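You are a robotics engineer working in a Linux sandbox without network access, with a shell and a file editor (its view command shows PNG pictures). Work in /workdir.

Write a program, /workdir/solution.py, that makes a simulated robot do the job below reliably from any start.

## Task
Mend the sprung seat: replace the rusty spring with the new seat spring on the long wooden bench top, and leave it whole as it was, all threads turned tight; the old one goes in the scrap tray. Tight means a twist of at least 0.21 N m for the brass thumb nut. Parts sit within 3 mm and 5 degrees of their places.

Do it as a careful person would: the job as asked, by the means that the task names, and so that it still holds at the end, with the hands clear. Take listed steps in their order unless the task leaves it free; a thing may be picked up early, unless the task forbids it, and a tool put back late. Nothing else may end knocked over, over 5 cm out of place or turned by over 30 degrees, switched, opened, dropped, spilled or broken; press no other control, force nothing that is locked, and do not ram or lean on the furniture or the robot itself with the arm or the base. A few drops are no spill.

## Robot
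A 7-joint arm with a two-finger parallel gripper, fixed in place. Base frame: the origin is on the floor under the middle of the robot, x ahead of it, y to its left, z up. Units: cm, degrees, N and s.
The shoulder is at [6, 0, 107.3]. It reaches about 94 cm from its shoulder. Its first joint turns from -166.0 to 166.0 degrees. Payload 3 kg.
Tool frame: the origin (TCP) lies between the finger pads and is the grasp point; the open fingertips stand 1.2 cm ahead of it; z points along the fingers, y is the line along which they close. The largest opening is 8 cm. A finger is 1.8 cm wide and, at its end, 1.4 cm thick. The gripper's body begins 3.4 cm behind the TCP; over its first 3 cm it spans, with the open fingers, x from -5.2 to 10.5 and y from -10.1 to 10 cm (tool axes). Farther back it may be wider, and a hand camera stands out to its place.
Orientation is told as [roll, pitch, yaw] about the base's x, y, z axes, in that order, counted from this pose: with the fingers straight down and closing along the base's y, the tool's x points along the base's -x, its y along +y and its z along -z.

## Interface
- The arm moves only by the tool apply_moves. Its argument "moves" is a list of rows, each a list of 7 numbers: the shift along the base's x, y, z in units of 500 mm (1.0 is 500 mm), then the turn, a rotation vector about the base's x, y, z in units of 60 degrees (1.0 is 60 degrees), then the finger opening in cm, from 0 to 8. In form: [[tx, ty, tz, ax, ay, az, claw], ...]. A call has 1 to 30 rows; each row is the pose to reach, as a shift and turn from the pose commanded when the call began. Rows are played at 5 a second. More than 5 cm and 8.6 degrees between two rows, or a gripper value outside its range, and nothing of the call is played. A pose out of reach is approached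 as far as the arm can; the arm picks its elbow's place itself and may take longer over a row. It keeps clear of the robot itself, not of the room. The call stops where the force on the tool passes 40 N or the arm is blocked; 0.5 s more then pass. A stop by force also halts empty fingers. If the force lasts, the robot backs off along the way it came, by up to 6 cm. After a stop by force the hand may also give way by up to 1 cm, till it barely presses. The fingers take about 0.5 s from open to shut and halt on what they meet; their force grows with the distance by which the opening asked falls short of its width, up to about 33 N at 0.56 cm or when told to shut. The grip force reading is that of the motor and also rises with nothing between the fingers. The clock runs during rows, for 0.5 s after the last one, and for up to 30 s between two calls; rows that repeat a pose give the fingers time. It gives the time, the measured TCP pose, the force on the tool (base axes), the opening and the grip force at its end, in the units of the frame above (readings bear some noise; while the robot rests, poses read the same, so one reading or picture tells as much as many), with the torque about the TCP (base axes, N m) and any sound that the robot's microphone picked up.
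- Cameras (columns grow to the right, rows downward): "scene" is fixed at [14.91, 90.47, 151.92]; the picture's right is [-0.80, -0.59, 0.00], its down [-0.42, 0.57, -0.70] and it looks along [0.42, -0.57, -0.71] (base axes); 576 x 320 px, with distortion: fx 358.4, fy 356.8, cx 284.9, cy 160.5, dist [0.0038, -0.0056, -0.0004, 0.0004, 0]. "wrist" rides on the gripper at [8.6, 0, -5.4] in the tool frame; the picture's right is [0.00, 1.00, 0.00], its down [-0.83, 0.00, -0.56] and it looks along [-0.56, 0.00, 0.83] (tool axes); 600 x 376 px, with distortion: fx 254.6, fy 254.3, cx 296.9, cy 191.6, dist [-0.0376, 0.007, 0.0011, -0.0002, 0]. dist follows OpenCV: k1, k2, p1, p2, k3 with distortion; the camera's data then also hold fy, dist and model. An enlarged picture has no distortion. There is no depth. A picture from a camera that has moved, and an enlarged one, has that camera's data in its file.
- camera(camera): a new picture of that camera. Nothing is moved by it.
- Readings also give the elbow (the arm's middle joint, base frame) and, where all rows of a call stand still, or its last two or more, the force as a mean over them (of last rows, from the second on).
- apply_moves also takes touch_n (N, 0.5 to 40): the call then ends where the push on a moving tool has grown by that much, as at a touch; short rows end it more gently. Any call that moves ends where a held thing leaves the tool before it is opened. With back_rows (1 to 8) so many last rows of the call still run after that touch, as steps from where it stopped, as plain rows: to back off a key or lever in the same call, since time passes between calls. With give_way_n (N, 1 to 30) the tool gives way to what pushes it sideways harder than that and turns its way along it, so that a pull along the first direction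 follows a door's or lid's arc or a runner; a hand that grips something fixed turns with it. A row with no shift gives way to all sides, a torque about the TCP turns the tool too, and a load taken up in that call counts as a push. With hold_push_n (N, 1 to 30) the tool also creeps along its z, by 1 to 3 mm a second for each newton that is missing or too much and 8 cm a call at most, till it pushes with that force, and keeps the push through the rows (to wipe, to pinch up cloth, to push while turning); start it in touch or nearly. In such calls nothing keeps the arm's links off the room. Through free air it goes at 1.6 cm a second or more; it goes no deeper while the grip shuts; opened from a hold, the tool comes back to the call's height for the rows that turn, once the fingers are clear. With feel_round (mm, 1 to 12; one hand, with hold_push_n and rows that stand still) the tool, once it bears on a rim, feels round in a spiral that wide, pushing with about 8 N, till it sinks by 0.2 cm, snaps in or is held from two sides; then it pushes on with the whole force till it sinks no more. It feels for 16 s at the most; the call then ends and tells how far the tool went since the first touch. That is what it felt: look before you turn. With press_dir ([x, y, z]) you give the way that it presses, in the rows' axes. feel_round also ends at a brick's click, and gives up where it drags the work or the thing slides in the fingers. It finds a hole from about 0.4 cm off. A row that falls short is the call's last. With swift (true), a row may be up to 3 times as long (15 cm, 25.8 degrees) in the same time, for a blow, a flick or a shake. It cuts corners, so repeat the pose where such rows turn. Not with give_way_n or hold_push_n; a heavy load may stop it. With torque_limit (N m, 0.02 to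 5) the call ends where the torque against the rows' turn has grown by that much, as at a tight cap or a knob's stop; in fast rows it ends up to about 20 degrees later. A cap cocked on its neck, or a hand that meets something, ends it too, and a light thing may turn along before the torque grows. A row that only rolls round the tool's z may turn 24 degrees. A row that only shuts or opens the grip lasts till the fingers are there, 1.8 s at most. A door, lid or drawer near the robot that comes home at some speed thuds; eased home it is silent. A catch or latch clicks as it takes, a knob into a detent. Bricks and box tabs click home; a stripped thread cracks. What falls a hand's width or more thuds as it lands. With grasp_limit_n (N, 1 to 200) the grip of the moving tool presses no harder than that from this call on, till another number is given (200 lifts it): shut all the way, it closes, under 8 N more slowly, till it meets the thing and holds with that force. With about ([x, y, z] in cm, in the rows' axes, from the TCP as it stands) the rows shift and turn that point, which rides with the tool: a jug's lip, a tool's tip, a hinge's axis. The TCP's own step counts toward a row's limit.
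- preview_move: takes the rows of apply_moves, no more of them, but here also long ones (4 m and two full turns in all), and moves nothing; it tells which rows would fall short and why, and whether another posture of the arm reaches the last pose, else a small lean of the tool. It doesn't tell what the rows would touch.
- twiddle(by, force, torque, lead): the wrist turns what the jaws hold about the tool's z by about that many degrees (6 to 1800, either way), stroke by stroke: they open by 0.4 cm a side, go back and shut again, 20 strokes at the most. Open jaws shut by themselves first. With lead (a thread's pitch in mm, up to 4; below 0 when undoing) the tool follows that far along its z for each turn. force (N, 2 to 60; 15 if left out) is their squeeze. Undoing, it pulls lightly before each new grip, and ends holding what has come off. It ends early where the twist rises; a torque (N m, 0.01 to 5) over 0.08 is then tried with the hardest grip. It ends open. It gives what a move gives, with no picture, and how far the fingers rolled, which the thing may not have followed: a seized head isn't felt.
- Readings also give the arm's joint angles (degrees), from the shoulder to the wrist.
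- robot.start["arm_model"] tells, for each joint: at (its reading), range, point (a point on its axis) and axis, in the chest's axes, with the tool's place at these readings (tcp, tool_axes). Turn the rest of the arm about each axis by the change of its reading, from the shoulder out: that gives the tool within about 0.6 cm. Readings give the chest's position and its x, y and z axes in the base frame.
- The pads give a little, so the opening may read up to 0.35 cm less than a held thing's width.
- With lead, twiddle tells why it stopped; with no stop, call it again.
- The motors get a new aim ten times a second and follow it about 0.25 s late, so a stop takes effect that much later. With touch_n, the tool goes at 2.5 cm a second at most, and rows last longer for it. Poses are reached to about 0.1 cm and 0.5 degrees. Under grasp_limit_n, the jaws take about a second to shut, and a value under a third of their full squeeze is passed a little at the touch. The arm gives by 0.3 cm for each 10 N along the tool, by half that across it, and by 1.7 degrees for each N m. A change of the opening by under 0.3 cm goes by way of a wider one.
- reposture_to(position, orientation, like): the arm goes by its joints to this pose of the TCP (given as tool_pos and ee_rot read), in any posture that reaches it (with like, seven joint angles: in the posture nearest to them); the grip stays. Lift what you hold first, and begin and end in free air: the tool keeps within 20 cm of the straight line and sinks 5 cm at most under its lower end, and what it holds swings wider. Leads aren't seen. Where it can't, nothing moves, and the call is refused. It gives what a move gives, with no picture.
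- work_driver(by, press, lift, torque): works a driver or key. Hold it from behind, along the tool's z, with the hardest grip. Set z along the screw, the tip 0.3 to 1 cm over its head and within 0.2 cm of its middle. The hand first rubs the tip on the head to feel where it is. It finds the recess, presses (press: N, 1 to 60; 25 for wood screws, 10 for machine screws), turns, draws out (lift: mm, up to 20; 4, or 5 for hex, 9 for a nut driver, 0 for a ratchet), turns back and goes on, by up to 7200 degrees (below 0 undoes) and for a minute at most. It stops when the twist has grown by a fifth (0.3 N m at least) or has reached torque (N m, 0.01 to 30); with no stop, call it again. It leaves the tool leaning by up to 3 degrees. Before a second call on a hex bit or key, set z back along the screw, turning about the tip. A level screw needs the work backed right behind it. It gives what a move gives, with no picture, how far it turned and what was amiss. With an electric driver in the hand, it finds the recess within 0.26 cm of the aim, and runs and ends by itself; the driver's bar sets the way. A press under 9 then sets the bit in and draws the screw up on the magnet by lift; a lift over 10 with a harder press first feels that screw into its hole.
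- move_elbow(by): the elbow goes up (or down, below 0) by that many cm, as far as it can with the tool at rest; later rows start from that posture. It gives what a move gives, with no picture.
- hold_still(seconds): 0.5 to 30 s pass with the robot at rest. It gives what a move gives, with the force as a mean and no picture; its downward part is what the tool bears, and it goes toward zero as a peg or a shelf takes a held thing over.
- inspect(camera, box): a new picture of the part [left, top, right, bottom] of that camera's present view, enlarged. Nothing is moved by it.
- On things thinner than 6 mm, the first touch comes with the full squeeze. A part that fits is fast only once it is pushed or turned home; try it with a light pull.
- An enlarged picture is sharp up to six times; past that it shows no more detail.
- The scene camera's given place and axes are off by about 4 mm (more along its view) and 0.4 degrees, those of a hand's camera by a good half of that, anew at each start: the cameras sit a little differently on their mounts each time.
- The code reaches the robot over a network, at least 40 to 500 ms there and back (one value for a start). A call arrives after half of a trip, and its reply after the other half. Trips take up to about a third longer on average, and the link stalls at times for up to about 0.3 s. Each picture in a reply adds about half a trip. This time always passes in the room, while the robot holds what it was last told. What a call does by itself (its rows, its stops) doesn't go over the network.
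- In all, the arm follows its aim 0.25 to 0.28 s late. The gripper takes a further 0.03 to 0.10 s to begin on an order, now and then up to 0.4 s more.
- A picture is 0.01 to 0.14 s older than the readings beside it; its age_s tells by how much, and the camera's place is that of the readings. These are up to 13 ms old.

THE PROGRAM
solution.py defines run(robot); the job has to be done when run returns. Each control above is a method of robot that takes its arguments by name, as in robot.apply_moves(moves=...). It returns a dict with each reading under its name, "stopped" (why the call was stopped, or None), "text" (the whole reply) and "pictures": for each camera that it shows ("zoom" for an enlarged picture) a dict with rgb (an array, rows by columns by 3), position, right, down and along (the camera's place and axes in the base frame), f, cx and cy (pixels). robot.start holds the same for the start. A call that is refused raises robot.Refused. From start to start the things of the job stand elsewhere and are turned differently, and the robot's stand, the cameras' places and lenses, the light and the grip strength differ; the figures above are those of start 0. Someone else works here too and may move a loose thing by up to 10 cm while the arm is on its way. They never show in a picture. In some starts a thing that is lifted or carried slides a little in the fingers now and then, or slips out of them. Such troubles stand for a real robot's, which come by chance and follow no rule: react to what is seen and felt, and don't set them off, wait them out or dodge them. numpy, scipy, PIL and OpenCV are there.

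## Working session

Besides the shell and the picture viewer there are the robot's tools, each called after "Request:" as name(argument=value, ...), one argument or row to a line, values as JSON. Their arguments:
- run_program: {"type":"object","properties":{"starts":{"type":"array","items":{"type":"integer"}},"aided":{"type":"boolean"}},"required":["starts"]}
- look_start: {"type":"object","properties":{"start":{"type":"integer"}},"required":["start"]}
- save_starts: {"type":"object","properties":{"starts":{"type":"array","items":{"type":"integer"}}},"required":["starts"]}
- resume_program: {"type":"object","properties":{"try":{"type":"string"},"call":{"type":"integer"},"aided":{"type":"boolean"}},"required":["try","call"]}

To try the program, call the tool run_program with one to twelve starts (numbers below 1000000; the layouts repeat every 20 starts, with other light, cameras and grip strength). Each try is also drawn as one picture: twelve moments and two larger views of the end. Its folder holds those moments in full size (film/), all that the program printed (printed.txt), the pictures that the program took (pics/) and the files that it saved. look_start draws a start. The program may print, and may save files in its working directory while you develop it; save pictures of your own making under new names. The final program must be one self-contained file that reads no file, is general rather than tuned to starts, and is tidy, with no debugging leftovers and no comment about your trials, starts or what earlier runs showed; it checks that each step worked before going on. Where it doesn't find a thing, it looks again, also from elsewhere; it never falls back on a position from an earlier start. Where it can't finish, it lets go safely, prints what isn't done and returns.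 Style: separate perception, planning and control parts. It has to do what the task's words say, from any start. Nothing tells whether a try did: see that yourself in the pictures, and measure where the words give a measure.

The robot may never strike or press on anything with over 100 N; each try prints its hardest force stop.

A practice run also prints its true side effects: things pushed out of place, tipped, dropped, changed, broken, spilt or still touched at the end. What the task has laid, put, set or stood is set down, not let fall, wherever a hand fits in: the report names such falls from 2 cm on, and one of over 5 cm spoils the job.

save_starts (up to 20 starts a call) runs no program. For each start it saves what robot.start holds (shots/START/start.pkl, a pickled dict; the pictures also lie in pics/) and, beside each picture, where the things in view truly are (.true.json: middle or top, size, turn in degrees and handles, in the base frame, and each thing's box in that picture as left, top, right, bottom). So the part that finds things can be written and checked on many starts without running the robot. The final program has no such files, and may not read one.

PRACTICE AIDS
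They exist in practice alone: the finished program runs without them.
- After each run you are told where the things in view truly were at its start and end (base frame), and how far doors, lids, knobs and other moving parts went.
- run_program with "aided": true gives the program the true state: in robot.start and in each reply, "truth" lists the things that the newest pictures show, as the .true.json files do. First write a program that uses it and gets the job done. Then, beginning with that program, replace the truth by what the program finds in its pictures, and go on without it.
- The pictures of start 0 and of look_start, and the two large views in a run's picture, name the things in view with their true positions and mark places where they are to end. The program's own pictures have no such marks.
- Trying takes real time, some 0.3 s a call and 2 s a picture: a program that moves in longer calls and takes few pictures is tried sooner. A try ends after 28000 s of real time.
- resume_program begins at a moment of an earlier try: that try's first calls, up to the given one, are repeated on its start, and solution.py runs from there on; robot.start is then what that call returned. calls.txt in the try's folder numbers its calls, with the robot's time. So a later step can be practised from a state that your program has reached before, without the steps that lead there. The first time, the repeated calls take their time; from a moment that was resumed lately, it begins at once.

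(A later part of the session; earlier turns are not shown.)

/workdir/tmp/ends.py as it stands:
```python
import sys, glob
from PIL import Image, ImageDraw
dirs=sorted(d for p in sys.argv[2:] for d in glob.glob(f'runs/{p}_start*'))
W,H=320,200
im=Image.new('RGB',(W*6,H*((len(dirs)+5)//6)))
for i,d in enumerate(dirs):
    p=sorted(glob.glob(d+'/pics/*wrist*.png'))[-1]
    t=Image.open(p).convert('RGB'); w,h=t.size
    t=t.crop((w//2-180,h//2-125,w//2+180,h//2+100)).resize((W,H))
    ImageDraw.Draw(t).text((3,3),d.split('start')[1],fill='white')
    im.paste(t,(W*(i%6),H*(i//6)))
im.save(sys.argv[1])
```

View /workdir/tmp/x.png

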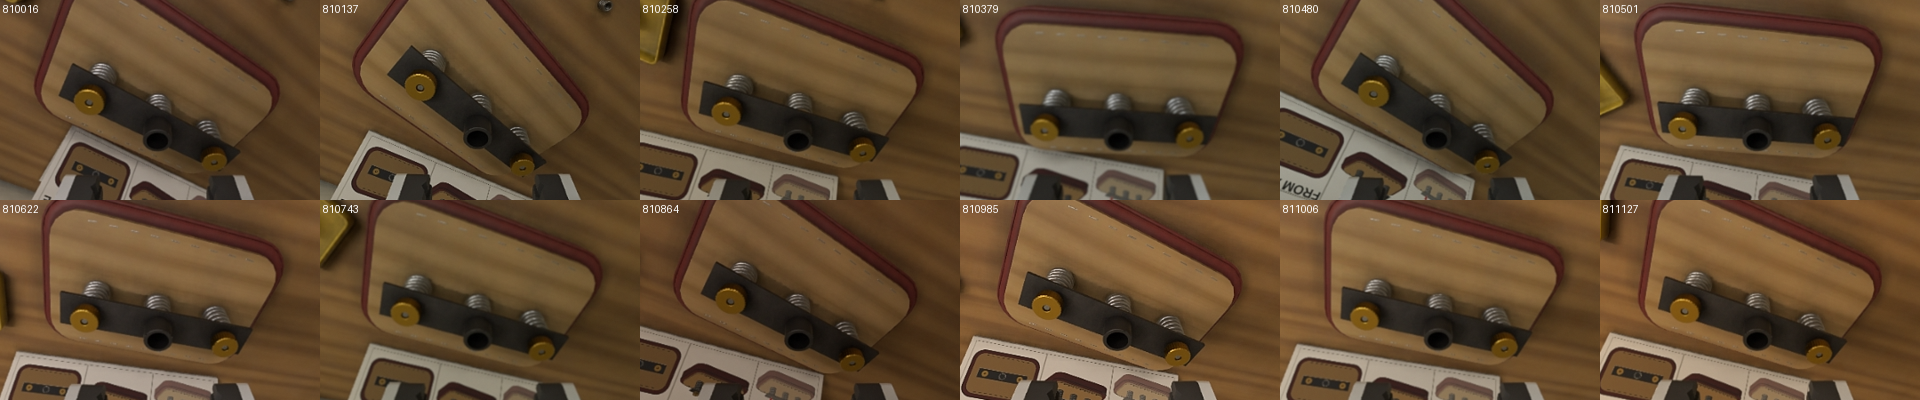

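Request:
run_program(
  starts=[820008,820129,820250,820371,820492,820513,820634,820755,820876,820997,821010,821133],
)

```text
start 820008: the program ran to its end; ended at 819 s after 446 calls; force stops 0; side effects: none; picture: runs/042_start820008/film.png
truly, at the start (base frame, cm): sprung seat middle [56.0, 26.3, 80.4], turned -98.0 degrees; seat spring middle [57.2, 34.7, 82.1], turned -98.0 degrees; seat spring middle [55.9, 51.4, 76.5], turned -152.0 degrees; seat spring middle [54.7, 17.9, 82.1], turned -98.0 degrees; mounting bar middle [56.0, 26.3, 86.2], turned -98.0 degrees; brass thumb nut middle [57.2, 34.7, 86.0], turned -98.0 degrees; brass thumb nut middle [54.7, 17.9, 86.0], turned -98.0 degrees; rusty spring middle [56.0, 26.3, 82.1], turned -98.0 degrees; scrap tray top [58.0, -12.1, 74.4], turned -108.0 degrees; scrap tray middle [58.0, -12.1, 75.2], turned -108.0 degrees; large bobbin middle [52.7, -33.5, 76.1], turned -90.0 degrees
truly, at the end (base frame, cm): sprung seat middle [56.0, 26.3, 80.4], turned -98.0 degrees; seat spring middle [57.2, 34.7, 82.1], turned -99.0 degrees; seat spring middle [56.0, 26.3, 82.1], turned -150.0 degrees; seat spring middle [54.7, 17.9, 82.1], turned -98.0 degrees; mounting bar middle [55.9, 26.3, 86.2], turned -99.0 degrees; brass thumb nut middle [57.2, 34.7, 86.0], turned -46.0 degrees; brass thumb nut middle [54.7, 17.9, 86.0], turned -40.0 degrees; rusty spring middle [58.0, -12.1, 76.9], turned -118.0 degrees; scrap tray top [58.0, -12.1, 74.4], turned -108.0 degrees; tension spring middle [39.7, 26.5, 74.9], turned -103.0 degrees; leaflet middle [83.2, 17.6, 87.3], turned -94.0 degrees
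The seat is mended.

start 820129: the program ran to its end; ended at 805 s after 427 calls; force stops 0; side effects: none; picture: runs/042_start820129/film.png
truly, at the start (base frame, cm): sprung seat middle [60.1, 3.6, 80.4], turned -87.0 degrees; seat spring middle [59.6, 12.1, 82.1], turned -87.0 degrees; seat spring middle [65.8, 26.1, 76.5], turned -147.0 degrees; seat spring middle [60.5, -4.9, 82.1], turned -87.0 degrees; mounting bar middle [60.1, 3.6, 86.2], turned -87.0 degrees; brass thumb nut middle [59.6, 12.1, 86.0], turned -87.0 degrees; brass thumb nut middle [60.5, -4.9, 86.0], turned -87.0 degrees; rusty spring middle [60.1, 3.6, 82.1], turned -87.0 degrees; scrap tray top [60.6, -26.3, 74.4], turned -94.0 degrees; tension spring middle [39.7, 11.5, 74.9], turned -103.0 degrees
truly, at the end (base frame, cm): sprung seat middle [60.0, 3.6, 80.4], turned -87.0 degrees; seat spring middle [59.6, 12.1, 82.1], turned -87.0 degrees; seat spring middle [60.0, 3.6, 82.1], turned -144.0 degrees; seat spring middle [60.5, -4.9, 82.1], turned -87.0 degrees; mounting bar middle [60.0, 3.6, 86.2], turned -87.0 degrees; brass thumb nut middle [59.6, 12.1, 86.0], turned -35.0 degrees; brass thumb nut middle [60.5, -4.9, 86.0], turned -29.0 degrees; rusty spring middle [60.6, -26.3, 76.9], turned -64.0 degrees; scrap tray top [60.6, -26.3, 74.4], turned -94.0 degrees; tension spring middle [39.7, 11.5, 74.9], turned -103.0 degrees; leaflet middle [84.9, 1.0, 87.3], turned -90.0 degrees; scrap tray middle [60.6, -26.3, 75.2], turned -94.0 degrees
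The seat is mended.

start 820250: the program ran to its end; ended at 881 s after 447 calls; force stops 0; side effects: none; picture: runs/042_start820250/film.png
truly, at the start (base frame, cm): sprung seat middle [57.5, 44.6, 80.4], turned -95.0 degrees; seat spring middle [58.2, 53.1, 82.1], turned -95.0 degrees; seat spring middle [53.1, 69.8, 76.5], turned 59.0 degrees; seat spring middle [56.7, 36.1, 82.1], turned -95.0 degrees; mounting bar middle [57.5, 44.6, 86.2], turned -95.0 degrees; brass thumb nut middle [58.2, 53.1, 86.0], turned -95.0 degrees; brass thumb nut middle [56.7, 36.1, 86.0], turned -95.0 degrees; rusty spring middle [57.5, 44.6, 82.1], turned -95.0 degrees; scrap tray top [62.8, 15.6, 74.4], turned -101.0 degrees; tension spring middle [39.7, 51.5, 74.9], turned -103.0 degrees
truly, at the end (base frame, cm): sprung seat middle [57.4, 44.6, 80.4], turned -95.0 degrees; seat spring middle [58.1, 53.1, 82.1], turned -95.0 degrees; seat spring middle [57.6, 44.6, 82.1], turned 24.0 degrees; seat spring middle [56.7, 36.1, 82.1], turned -95.0 degrees; mounting bar middle [57.5, 44.7, 86.2], turned -95.0 degrees; brass thumb nut middle [58.1, 53.1, 86.0], turned -38.0 degrees; brass thumb nut middle [56.8, 36.1, 86.0], turned -40.0 degrees; rusty spring middle [62.9, 15.5, 76.9], turned -121.0 degrees; scrap tray top [62.9, 15.6, 74.4], turned -101.0 degrees; tension spring middle [39.7, 51.5, 74.9], turned -103.0 degrees; scrap tray middle [62.9, 15.6, 75.2], turned -101.0 degrees; leaflet middle [84.7, 53.4, 87.3], turned -95.0 degrees
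The seat is mended.

start 820371: the program ran to its end; ended at 892 s after 411 calls; force stops 0; side effects: none; picture: runs/042_start820371/film.png
truly, at the start (base frame, cm): sprung seat middle [57.5, 6.2, 80.4], turned -79.0 degrees; seat spring middle [55.9, 14.5, 82.1], turned -79.0 degrees; seat spring middle [62.4, 35.4, 76.5], turned -92.0 degrees; seat spring middle [59.0, -2.2, 82.1], turned -79.0 degrees; mounting bar middle [57.5, 6.2, 86.2], turned -79.0 degrees; brass thumb nut middle [55.9, 14.5, 86.0], turned -79.0 degrees; brass thumb nut middle [59.0, -2.2, 86.0], turned -79.0 degrees; rusty spring middle [57.5, 6.2, 82.1], turned -79.0 degrees; scrap tray top [65.0, -21.5, 74.4], turned -77.0 degrees
truly, at the end (base frame, cm): sprung seat middle [57.4, 6.2, 80.4], turned -80.0 degrees; seat spring middle [55.9, 14.6, 82.1], turned -80.0 degrees; seat spring middle [57.5, 6.2, 82.1], turned -112.0 degrees; seat spring middle [59.0, -2.1, 82.1], turned -79.0 degrees; mounting bar middle [57.4, 6.3, 86.2], turned -79.0 degrees; brass thumb nut middle [55.9, 14.5, 86.0], turned -11.0 degrees; brass thumb nut middle [59.0, -2.2, 86.0], turned -35.0 degrees; rusty spring middle [65.1, -21.5, 76.9], turned -57.0 degrees; scrap tray top [65.1, -21.6, 74.4], turned -77.0 degrees; tension spring middle [39.7, 11.5, 74.9], turned -103.0 degrees; leaflet middle [85.5, 2.7, 87.3], turned -90.0 degrees; scrap tray middle [65.1, -21.6, 75.2], turned -77.0 degrees
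The seat is mended.

start 820492: the program ran to its end; ended at 963 s after 430 calls; force stops 0; side effects: none; picture: runs/042_start820492/film.png
truly, at the start (base frame, cm): sprung seat middle [61.5, 29.7, 80.4], turned -83.0 degrees; seat spring middle [60.5, 38.1, 82.1], turned -83.0 degrees; seat spring middle [66.4, 53.9, 76.5], turned 155.0 degrees; seat spring middle [62.6, 21.3, 82.1], turned -83.0 degrees; mounting bar middle [61.5, 29.7, 86.2], turned -83.0 degrees; brass thumb nut middle [60.5, 38.1, 86.0], turned -83.0 degrees; brass thumb nut middle [62.6, 21.3, 86.0], turned -83.0 degrees; rusty spring middle [61.5, 29.7, 82.1], turned -83.0 degrees; scrap tray top [54.4, -0.6, 74.4], turned -126.0 degrees; scrap tray middle [54.4, -0.6, 75.2], turned -126.0 degrees; tension spring middle [44.7, 36.5, 74.9], turned -103.0 degrees
truly, at the end (base frame, cm): sprung seat middle [61.5, 29.7, 80.4], turned -83.0 degrees; seat spring middle [60.5, 38.1, 82.1], turned -83.0 degrees; seat spring middle [61.5, 29.7, 82.1], turned 142.0 degrees; seat spring middle [62.5, 21.3, 82.1], turned -83.0 degrees; mounting bar middle [61.5, 29.7, 86.2], turned -83.0 degrees; brass thumb nut middle [60.5, 38.1, 86.0], turned -32.0 degrees; brass thumb nut middle [62.6, 21.3, 86.0], turned -25.0 degrees; rusty spring middle [54.5, -0.6, 76.9], turned -56.0 degrees; scrap tray top [54.4, -0.6, 74.4], turned -126.0 degrees; tension spring middle [44.7, 36.5, 74.9], turned -103.0 degrees; scrap tray middle [54.4, -0.6, 75.2], turned -126.0 degrees; leaflet middle [89.9, 36.9, 87.3], turned -85.0 degrees
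The seat is mended.

start 820513: the program ran to its end; ended at 851 s after 447 calls; force stops 0; side effects: none; picture: runs/042_start820513/film.png
truly, at the start (base frame, cm): sprung seat middle [57.4, 3.3, 80.4], turned -91.0 degrees; seat spring middle [57.6, 11.8, 82.1], turned -91.0 degrees; seat spring middle [60.0, 33.1, 76.5], turned -6.0 degrees; seat spring middle [57.2, -5.2, 82.1], turned -91.0 degrees; mounting bar middle [57.4, 3.3, 86.2], turned -91.0 degrees; brass thumb nut middle [57.6, 11.8, 86.0], turned -91.0 degrees; brass thumb nut middle [57.2, -5.2, 86.0], turned -91.0 degrees; rusty spring middle [57.4, 3.3, 82.1], turned -91.0 degrees; scrap tray top [59.0, -27.4, 74.4], turned -73.0 degrees; large bobbin middle [52.7, -48.5, 76.1], turned -90.0 degrees; scrap tray middle [59.0, -27.4, 75.2], turned -73.0 degrees; tension nut middle [58.5, -48.5, 75.6], turned -90.0 degrees; bobbin case middle [52.7, -55.3, 76.2], turned -90.0 degrees
truly, at the end (base frame, cm): sprung seat middle [57.4, 3.3, 80.4], turned -91.0 degrees; seat spring middle [57.5, 11.8, 82.1], turned -91.0 degrees; seat spring middle [57.4, 3.3, 82.1], turned -8.0 degrees; seat spring middle [57.2, -5.1, 82.1], turned -91.0 degrees; mounting bar middle [57.3, 3.4, 86.2], turned -91.0 degrees; brass thumb nut middle [57.5, 11.8, 86.0], turned -36.0 degrees; brass thumb nut middle [57.2, -5.2, 86.0], turned -47.0 degrees; rusty spring middle [59.0, -27.5, 76.9], turned -123.0 degrees; scrap tray top [59.0, -27.5, 74.4], turned -73.0 degrees; tension spring middle [39.7, 11.5, 74.9], turned -103.0 degrees; leaflet middle [81.3, -6.0, 87.3], turned -89.0 degrees; scrap tray middle [59.0, -27.5, 75.2], turned -73.0 degrees
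The seat is mended.

start 820634: the program ran to its end; ended at 812 s after 444 calls; force stops 0; side effects: none; picture: runs/042_start820634/film.png
truly, at the start (base frame, cm): sprung seat middle [65.3, 19.7, 80.4], turned -79.0 degrees; seat spring middle [63.6, 28.1, 82.1], turned -79.0 degrees; seat spring middle [49.5, 56.2, 76.5], turned 150.0 degrees; seat spring middle [66.9, 11.4, 82.1], turned -79.0 degrees; mounting bar middle [65.3, 19.7, 86.2], turned -79.0 degrees; brass thumb nut middle [63.6, 28.1, 86.0], turned -79.0 degrees; brass thumb nut middle [66.9, 11.4, 86.0], turned -79.0 degrees; rusty spring middle [65.3, 19.7, 82.1], turned -79.0 degrees; scrap tray top [68.1, -9.5, 74.4], turned -100.0 degrees; tension spring middle [44.7, 26.5, 74.9], turned -103.0 degrees
truly, at the end (base frame, cm): sprung seat middle [65.3, 19.7, 80.4], turned -79.0 degrees; seat spring middle [63.6, 28.0, 82.1], turned -79.0 degrees; seat spring middle [65.3, 19.7, 82.1], turned 170.0 degrees; seat spring middle [66.9, 11.4, 82.1], turned -79.0 degrees; mounting bar middle [65.2, 19.6, 86.2], turned -79.0 degrees; brass thumb nut middle [63.6, 28.0, 86.0], turned -32.0 degrees; brass thumb nut middle [66.9, 11.4, 86.0], turned -23.0 degrees; rusty spring middle [68.1, -9.7, 76.9], turned -60.0 degrees; scrap tray top [68.1, -9.6, 74.4], turned -100.0 degrees; tension spring middle [44.7, 26.5, 74.9], turned -103.0 degrees; leaflet middle [92.3, 19.7, 87.3], turned -88.0 degrees; scrap tray middle [68.1, -9.6, 75.2], turned -100.0 degrees
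The seat is mended.

start 820755: the program ran to its end; ended at 798 s after 433 calls; force stops 0; side effects: none; picture: runs/042_start820755/film.png
truly, at the start (base frame, cm): sprung seat middle [57.6, 17.4, 80.4], turned -97.0 degrees; seat spring middle [58.7, 25.8, 82.1], turned -97.0 degrees; seat spring middle [62.0, 39.2, 76.5], turned -87.0 degrees; seat spring middle [56.5, 8.9, 82.1], turned -97.0 degrees; mounting bar middle [57.6, 17.4, 86.2], turned -97.0 degrees; brass thumb nut middle [58.7, 25.8, 86.0], turned -97.0 degrees; brass thumb nut middle [56.5, 8.9, 86.0], turned -97.0 degrees; rusty spring middle [57.6, 17.4, 82.1], turned -97.0 degrees; scrap tray top [50.3, -13.5, 74.4], turned -66.0 degrees; scrap tray middle [50.3, -13.5, 75.2], turned -66.0 degrees; leaflet middle [84.6, 12.3, 87.3], turned -95.0 degrees
truly, at the end (base frame, cm): sprung seat middle [57.6, 17.3, 80.4], turned -97.0 degrees; seat spring middle [58.7, 25.7, 82.1], turned -97.0 degrees; seat spring middle [57.7, 17.4, 82.1], turned -114.0 degrees; seat spring middle [56.5, 8.9, 82.1], turned -97.0 degrees; mounting bar middle [57.7, 17.4, 86.2], turned -97.0 degrees; brass thumb nut middle [58.7, 25.7, 86.0], turned -44.0 degrees; brass thumb nut middle [56.5, 8.9, 86.0], turned -41.0 degrees; rusty spring middle [50.4, -13.5, 76.9], turned -126.0 degrees; scrap tray top [50.3, -13.5, 74.4], turned -66.0 degrees; tension spring middle [39.7, 21.5, 74.9], turned -103.0 degrees; scrap tray middle [50.3, -13.5, 75.2], turned -66.0 degrees; leaflet middle [84.6, 12.3, 87.3], turned -95.0 degrees
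The seat is mended.

start 820876: the program ran to its end; ended at 807 s after 436 calls; force stops 0; side effects: none; picture: runs/042_start820876/film.png
truly, at the start (base frame, cm): sprung seat middle [60.2, 34.8, 80.4], turned -89.0 degrees; seat spring middle [60.0, 43.3, 82.1], turned -89.0 degrees; seat spring middle [56.9, 67.3, 76.5], turned 50.0 degrees; seat spring middle [60.5, 26.3, 82.1], turned -89.0 degrees; mounting bar middle [60.2, 34.8, 86.2], turned -89.0 degrees; brass thumb nut middle [60.0, 43.3, 86.0], turned -89.0 degrees; brass thumb nut middle [60.5, 26.3, 86.0], turned -89.0 degrees; rusty spring middle [60.2, 34.8, 82.1], turned -89.0 degrees; scrap tray top [53.8, 6.6, 74.4], turned -91.0 degrees; tension spring middle [39.7, 41.5, 74.9], turned -103.0 degrees
truly, at the end (base frame, cm): sprung seat middle [60.2, 34.8, 80.4], turned -88.0 degrees; seat spring middle [60.0, 43.3, 82.1], turned -88.0 degrees; seat spring middle [60.2, 34.9, 82.1], turned -8.0 degrees; seat spring middle [60.5, 26.3, 82.1], turned -88.0 degrees; mounting bar middle [60.2, 34.8, 86.2], turned -89.0 degrees; brass thumb nut middle [60.0, 43.3, 86.0], turned -37.0 degrees; brass thumb nut middle [60.5, 26.3, 86.0], turned -29.0 degrees; rusty spring middle [53.8, 6.6, 76.9], turned -111.0 degrees; scrap tray top [53.8, 6.6, 74.4], turned -91.0 degrees; tension spring middle [39.7, 41.5, 74.9], turned -103.0 degrees; scrap tray middle [53.8, 6.6, 75.2], turned -91.0 degrees; leaflet middle [85.5, 46.7, 87.3], turned -92.0 degrees
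The seat is mended.

start 820997: the program ran to its end; ended at 876 s after 464 calls; force stops 0; side effects: none; picture: runs/042_start820997/film.png
truly, at the start (base frame, cm): sprung seat middle [64.3, 39.1, 80.4], turned -102.0 degrees; seat spring middle [66.1, 47.4, 82.1], turned -102.0 degrees; seat spring middle [65.1, 65.1, 76.5], turned -145.0 degrees; seat spring middle [62.6, 30.8, 82.1], turned -102.0 degrees; mounting bar middle [64.3, 39.1, 86.2], turned -102.0 degrees; brass thumb nut middle [66.1, 47.4, 86.0], turned -102.0 degrees; brass thumb nut middle [62.6, 30.8, 86.0], turned -102.0 degrees; rusty spring middle [64.3, 39.1, 82.1], turned -102.0 degrees; scrap tray top [51.0, 11.1, 74.4], turned -79.0 degrees; scrap tray middle [51.0, 11.1, 75.2], turned -79.0 degrees; large bobbin middle [57.7, -13.5, 76.1], turned -90.0 degrees; tension nut middle [63.5, -13.5, 75.6], turned -90.0 degrees; bobbin case middle [57.7, -20.3, 76.2], turned -90.0 degrees; parts block middle [64.7, -16.8, 74.8], turned -90.0 degrees; bay cover plate middle [70.9, -14.3, 75.5], turned -90.0 degrees
truly, at the end (base frame, cm): sprung seat middle [64.4, 39.1, 80.4], turned -102.0 degrees; seat spring middle [66.1, 47.4, 82.1], turned -102.0 degrees; seat spring middle [64.4, 39.1, 82.1], turned 113.0 degrees; seat spring middle [62.6, 30.8, 82.1], turned -102.0 degrees; mounting bar middle [64.3, 39.1, 86.2], turned -101.0 degrees; brass thumb nut middle [66.1, 47.4, 86.0], turned -54.0 degrees; brass thumb nut middle [62.6, 30.8, 86.0], turned -49.0 degrees; rusty spring middle [51.0, 11.1, 76.9], turned -119.0 degrees; scrap tray top [51.0, 11.1, 74.4], turned -79.0 degrees; tension spring middle [44.7, 46.5, 74.9], turned -103.0 degrees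; scrap tray middle [51.0, 11.1, 75.2], turned -79.0 degrees; leaflet middle [92.6, 48.4, 87.3], turned -89.0 degrees
fit the new spring: it can't be put on from this grip
screw the second nut on: it isn't seen where it was
The seat is mended.

start 821010: the program ran to its end; ended at 865 s after 469 calls; force stops 0; side effects: none; picture: runs/042_start821010/film.png
truly, at the start (base frame, cm): sprung seat middle [57.4, 44.6, 80.4], turned -95.0 degrees; seat spring middle [58.2, 53.1, 82.1], turned -95.0 degrees; seat spring middle [53.1, 69.8, 76.5], turned 59.0 degrees; seat spring middle [56.7, 36.2, 82.1], turned -95.0 degrees; mounting bar middle [57.4, 44.6, 86.2], turned -95.0 degrees; brass thumb nut middle [58.2, 53.1, 86.0], turned -95.0 degrees; brass thumb nut middle [56.7, 36.2, 86.0], turned -95.0 degrees; rusty spring middle [57.4, 44.6, 82.1], turned -95.0 degrees; scrap tray top [62.8, 15.6, 74.4], turned -101.0 degrees; tension spring middle [39.7, 51.5, 74.9], turned -103.0 degrees
truly, at the end (base frame, cm): sprung seat middle [57.5, 44.6, 80.4], turned -95.0 degrees; seat spring middle [58.1, 53.1, 82.1], turned -95.0 degrees; seat spring middle [57.6, 44.6, 82.1], turned 24.0 degrees; seat spring middle [56.8, 36.1, 82.1], turned -95.0 degrees; mounting bar middle [57.5, 44.6, 86.2], turned -95.0 degrees; brass thumb nut middle [58.1, 53.1, 86.0], turned -43.0 degrees; brass thumb nut middle [56.8, 36.1, 86.0], turned -38.0 degrees; rusty spring middle [62.8, 15.6, 76.9], turned -121.0 degrees; scrap tray top [62.8, 15.7, 74.4], turned -101.0 degrees; tension spring middle [39.7, 51.5, 74.9], turned -103.0 degrees; scrap tray middle [62.8, 15.7, 75.2], turned -101.0 degrees; leaflet middle [84.7, 53.5, 87.3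], turned -95.0 degrees
screw the first nut on: it slipped out of the fingers
screw the second nut on: it slipped out of the fingers
The seat is mended.

start 821133: the program ran to its end; ended at 979 s after 445 calls; force stops 0; side effects: none; picture: runs/042_start821133/film.png
truly, at the start (base frame, cm): sprung seat middle [57.4, 3.3, 80.4], turned -91.0 degrees; seat spring middle [57.6, 11.8, 82.1], turned -91.0 degrees; seat spring middle [60.0, 33.1, 76.5], turned -6.0 degrees; seat spring middle [57.2, -5.2, 82.1], turned -91.0 degrees; mounting bar middle [57.4, 3.3, 86.2], turned -91.0 degrees; brass thumb nut middle [57.6, 11.8, 86.0], turned -91.0 degrees; brass thumb nut middle [57.2, -5.2, 86.0], turned -91.0 degrees; rusty spring middle [57.4, 3.3, 82.1], turned -91.0 degrees; scrap tray top [59.0, -27.5, 74.4], turned -73.0 degrees; scrap tray middle [59.0, -27.5, 75.2], turned -73.0 degrees; large bobbin middle [52.7, -48.5, 76.1], turned -90.0 degrees; tension nut middle [58.5, -48.5, 75.6], turned -90.0 degrees
truly, at the end (base frame, cm): sprung seat middle [57.4, 3.3, 80.4], turned -92.0 degrees; seat spring middle [57.6, 11.8, 82.1], turned -92.0 degrees; seat spring middle [57.5, 3.3, 82.1], turned -8.0 degrees; seat spring middle [57.2, -5.1, 82.1], turned -91.0 degrees; mounting bar middle [57.5, 3.3, 86.2], turned -91.0 degrees; brass thumb nut middle [57.6, 11.8, 86.0], turned -39.0 degrees; brass thumb nut middle [57.2, -5.2, 86.0], turned -39.0 degrees; rusty spring middle [59.0, -27.5, 76.9], turned -123.0 degrees; scrap tray top [59.0, -27.5, 74.4], turned -73.0 degrees; tension spring middle [39.7, 11.5, 74.9], turned -103.0 degrees; leaflet middle [81.3, -6.1, 87.3], turned -89.0 degrees; scrap tray middle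 [59.0, -27.5, 75.2], turned -73.0 degrees
screw the second nut on: it isn't seen where it was
The seat is mended.
```

```bash
cd /workdir && tail -40 runs/041_start810016/calls.txt | cut -c1-220
```

```text
407 966.4 s apply_moves
408 966.8 s camera
409 969.3 s apply_moves
410 972.6 s apply_moves
411 974.4 s apply_moves
412 975.8 s apply_moves
413 977.2 s apply_moves
414 978.7 s apply_moves
415 980.4 s apply_moves
416 981.9 s apply_moves
417 983.6 s apply_moves
418 985.2 s apply_moves
419 986.8 s apply_moves
420 988.3 s apply_moves
421 990.0 s apply_moves
422 991.6 s apply_moves
423 993.2 s apply_moves
424 994.8 s apply_moves
425 996.2 s apply_moves
426 998.3 s apply_moves
427 1000.3 s apply_moves
428 1000.8 s camera
429 1003.3 s apply_moves
430 1006.8 s apply_moves
431 1008.6 s apply_moves
432 1010.2 s apply_moves
433 1011.8 s apply_moves
434 1013.4 s apply_moves
435 1015.0 s apply_moves
436 1016.7 s apply_moves
437 1018.1 s apply_moves
438 1020.2 s apply_moves
439 1022.9 s apply_moves
440 1023.4 s camera
441 1025.1 s apply_moves
442 1025.5 s camera
443 1028.9 s apply_moves
444 1029.4 s camera
445 1031.3 s apply_moves
446 1031.9 s camera
```

```bash
cd /workdir && python tmp/ends.py tmp/y.png 042; cat runs/04[12]_*/printed.txt | sort | uniq -c; echo; grep -l slipped runs/04[12]_*/printed.txt; echo; grep -l "isn't seen" runs/04[12]_*/printed.txt; echo;  grep -l "this grip" runs/04[12]_*/printed.txt; cmp solution.py runs/042_start821133/solution.py && cmp solution.py runs/041_start810016/solution.py && echo same
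```

```text
     24 The seat is mended.
      3 fit the new spring: it can't be put on from this grip
      1 fit the new spring: it slipped out of the fingers
      1 put the bar back: it isn't seen where it was
      1 screw the first nut on: it isn't seen where it was
      1 screw the first nut on: it slipped out of the fingers
      2 screw the second nut on: it can't be put on from this grip
      3 screw the second nut on: it isn't seen where it was
      2 screw the second nut on: it slipped out of the fingers
      1 take the first nut off: it slipped out of the fingers
      2 take the second nut off: it slipped out of the fingers

runs/041_start810016/printed.txt
runs/041_start810258/printed.txt
runs/041_start810501/printed.txt
runs/041_start810743/printed.txt
runs/042_start821010/printed.txt

runs/041_start810501/printed.txt
runs/041_start810622/printed.txt
runs/041_start810864/printed.txt
runs/042_start820997/printed.txt
runs/042_start821133/printed.txt

runs/041_start810137/printed.txt
runs/041_start810258/printed.txt
runs/041_start810743/printed.txt
runs/042_start820997/printed.txt
same
```

View /workdir/tmp/y.png

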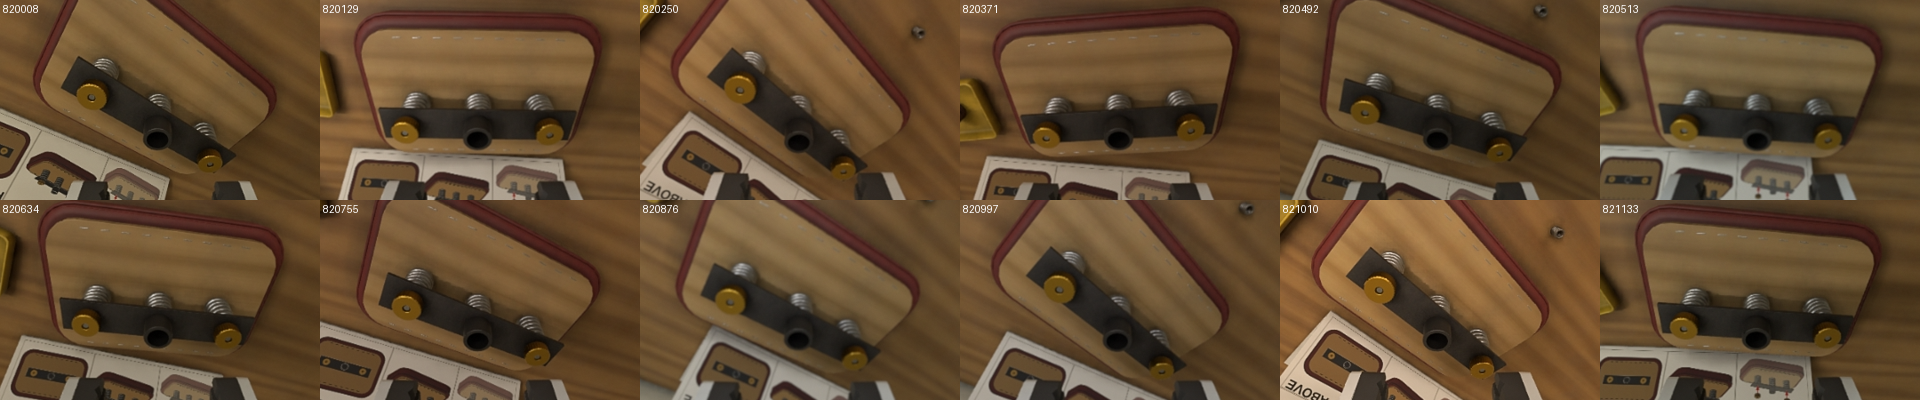

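View /workdir/runs/042_start821010/film.png

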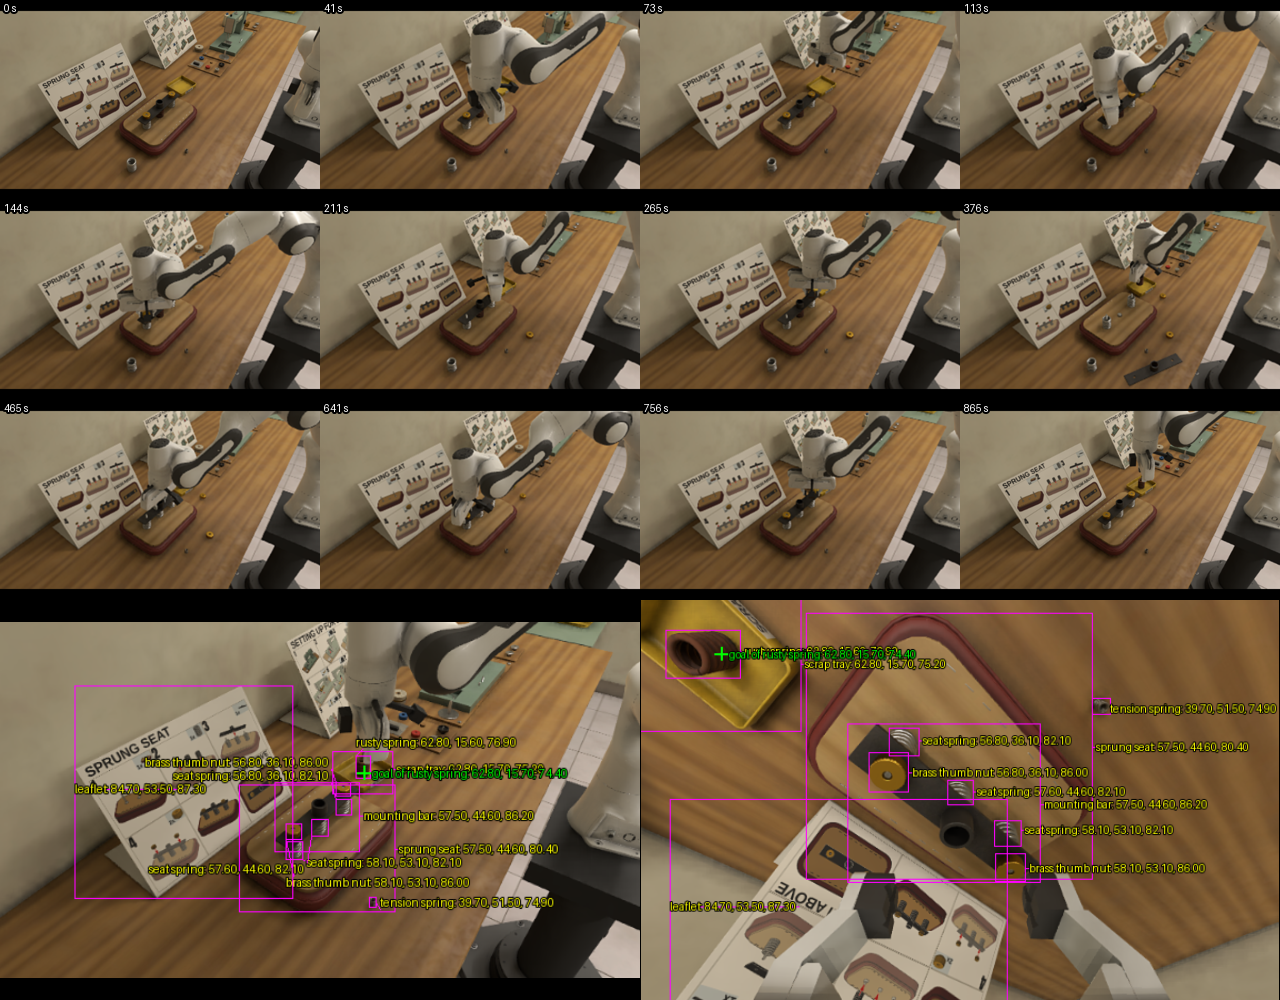

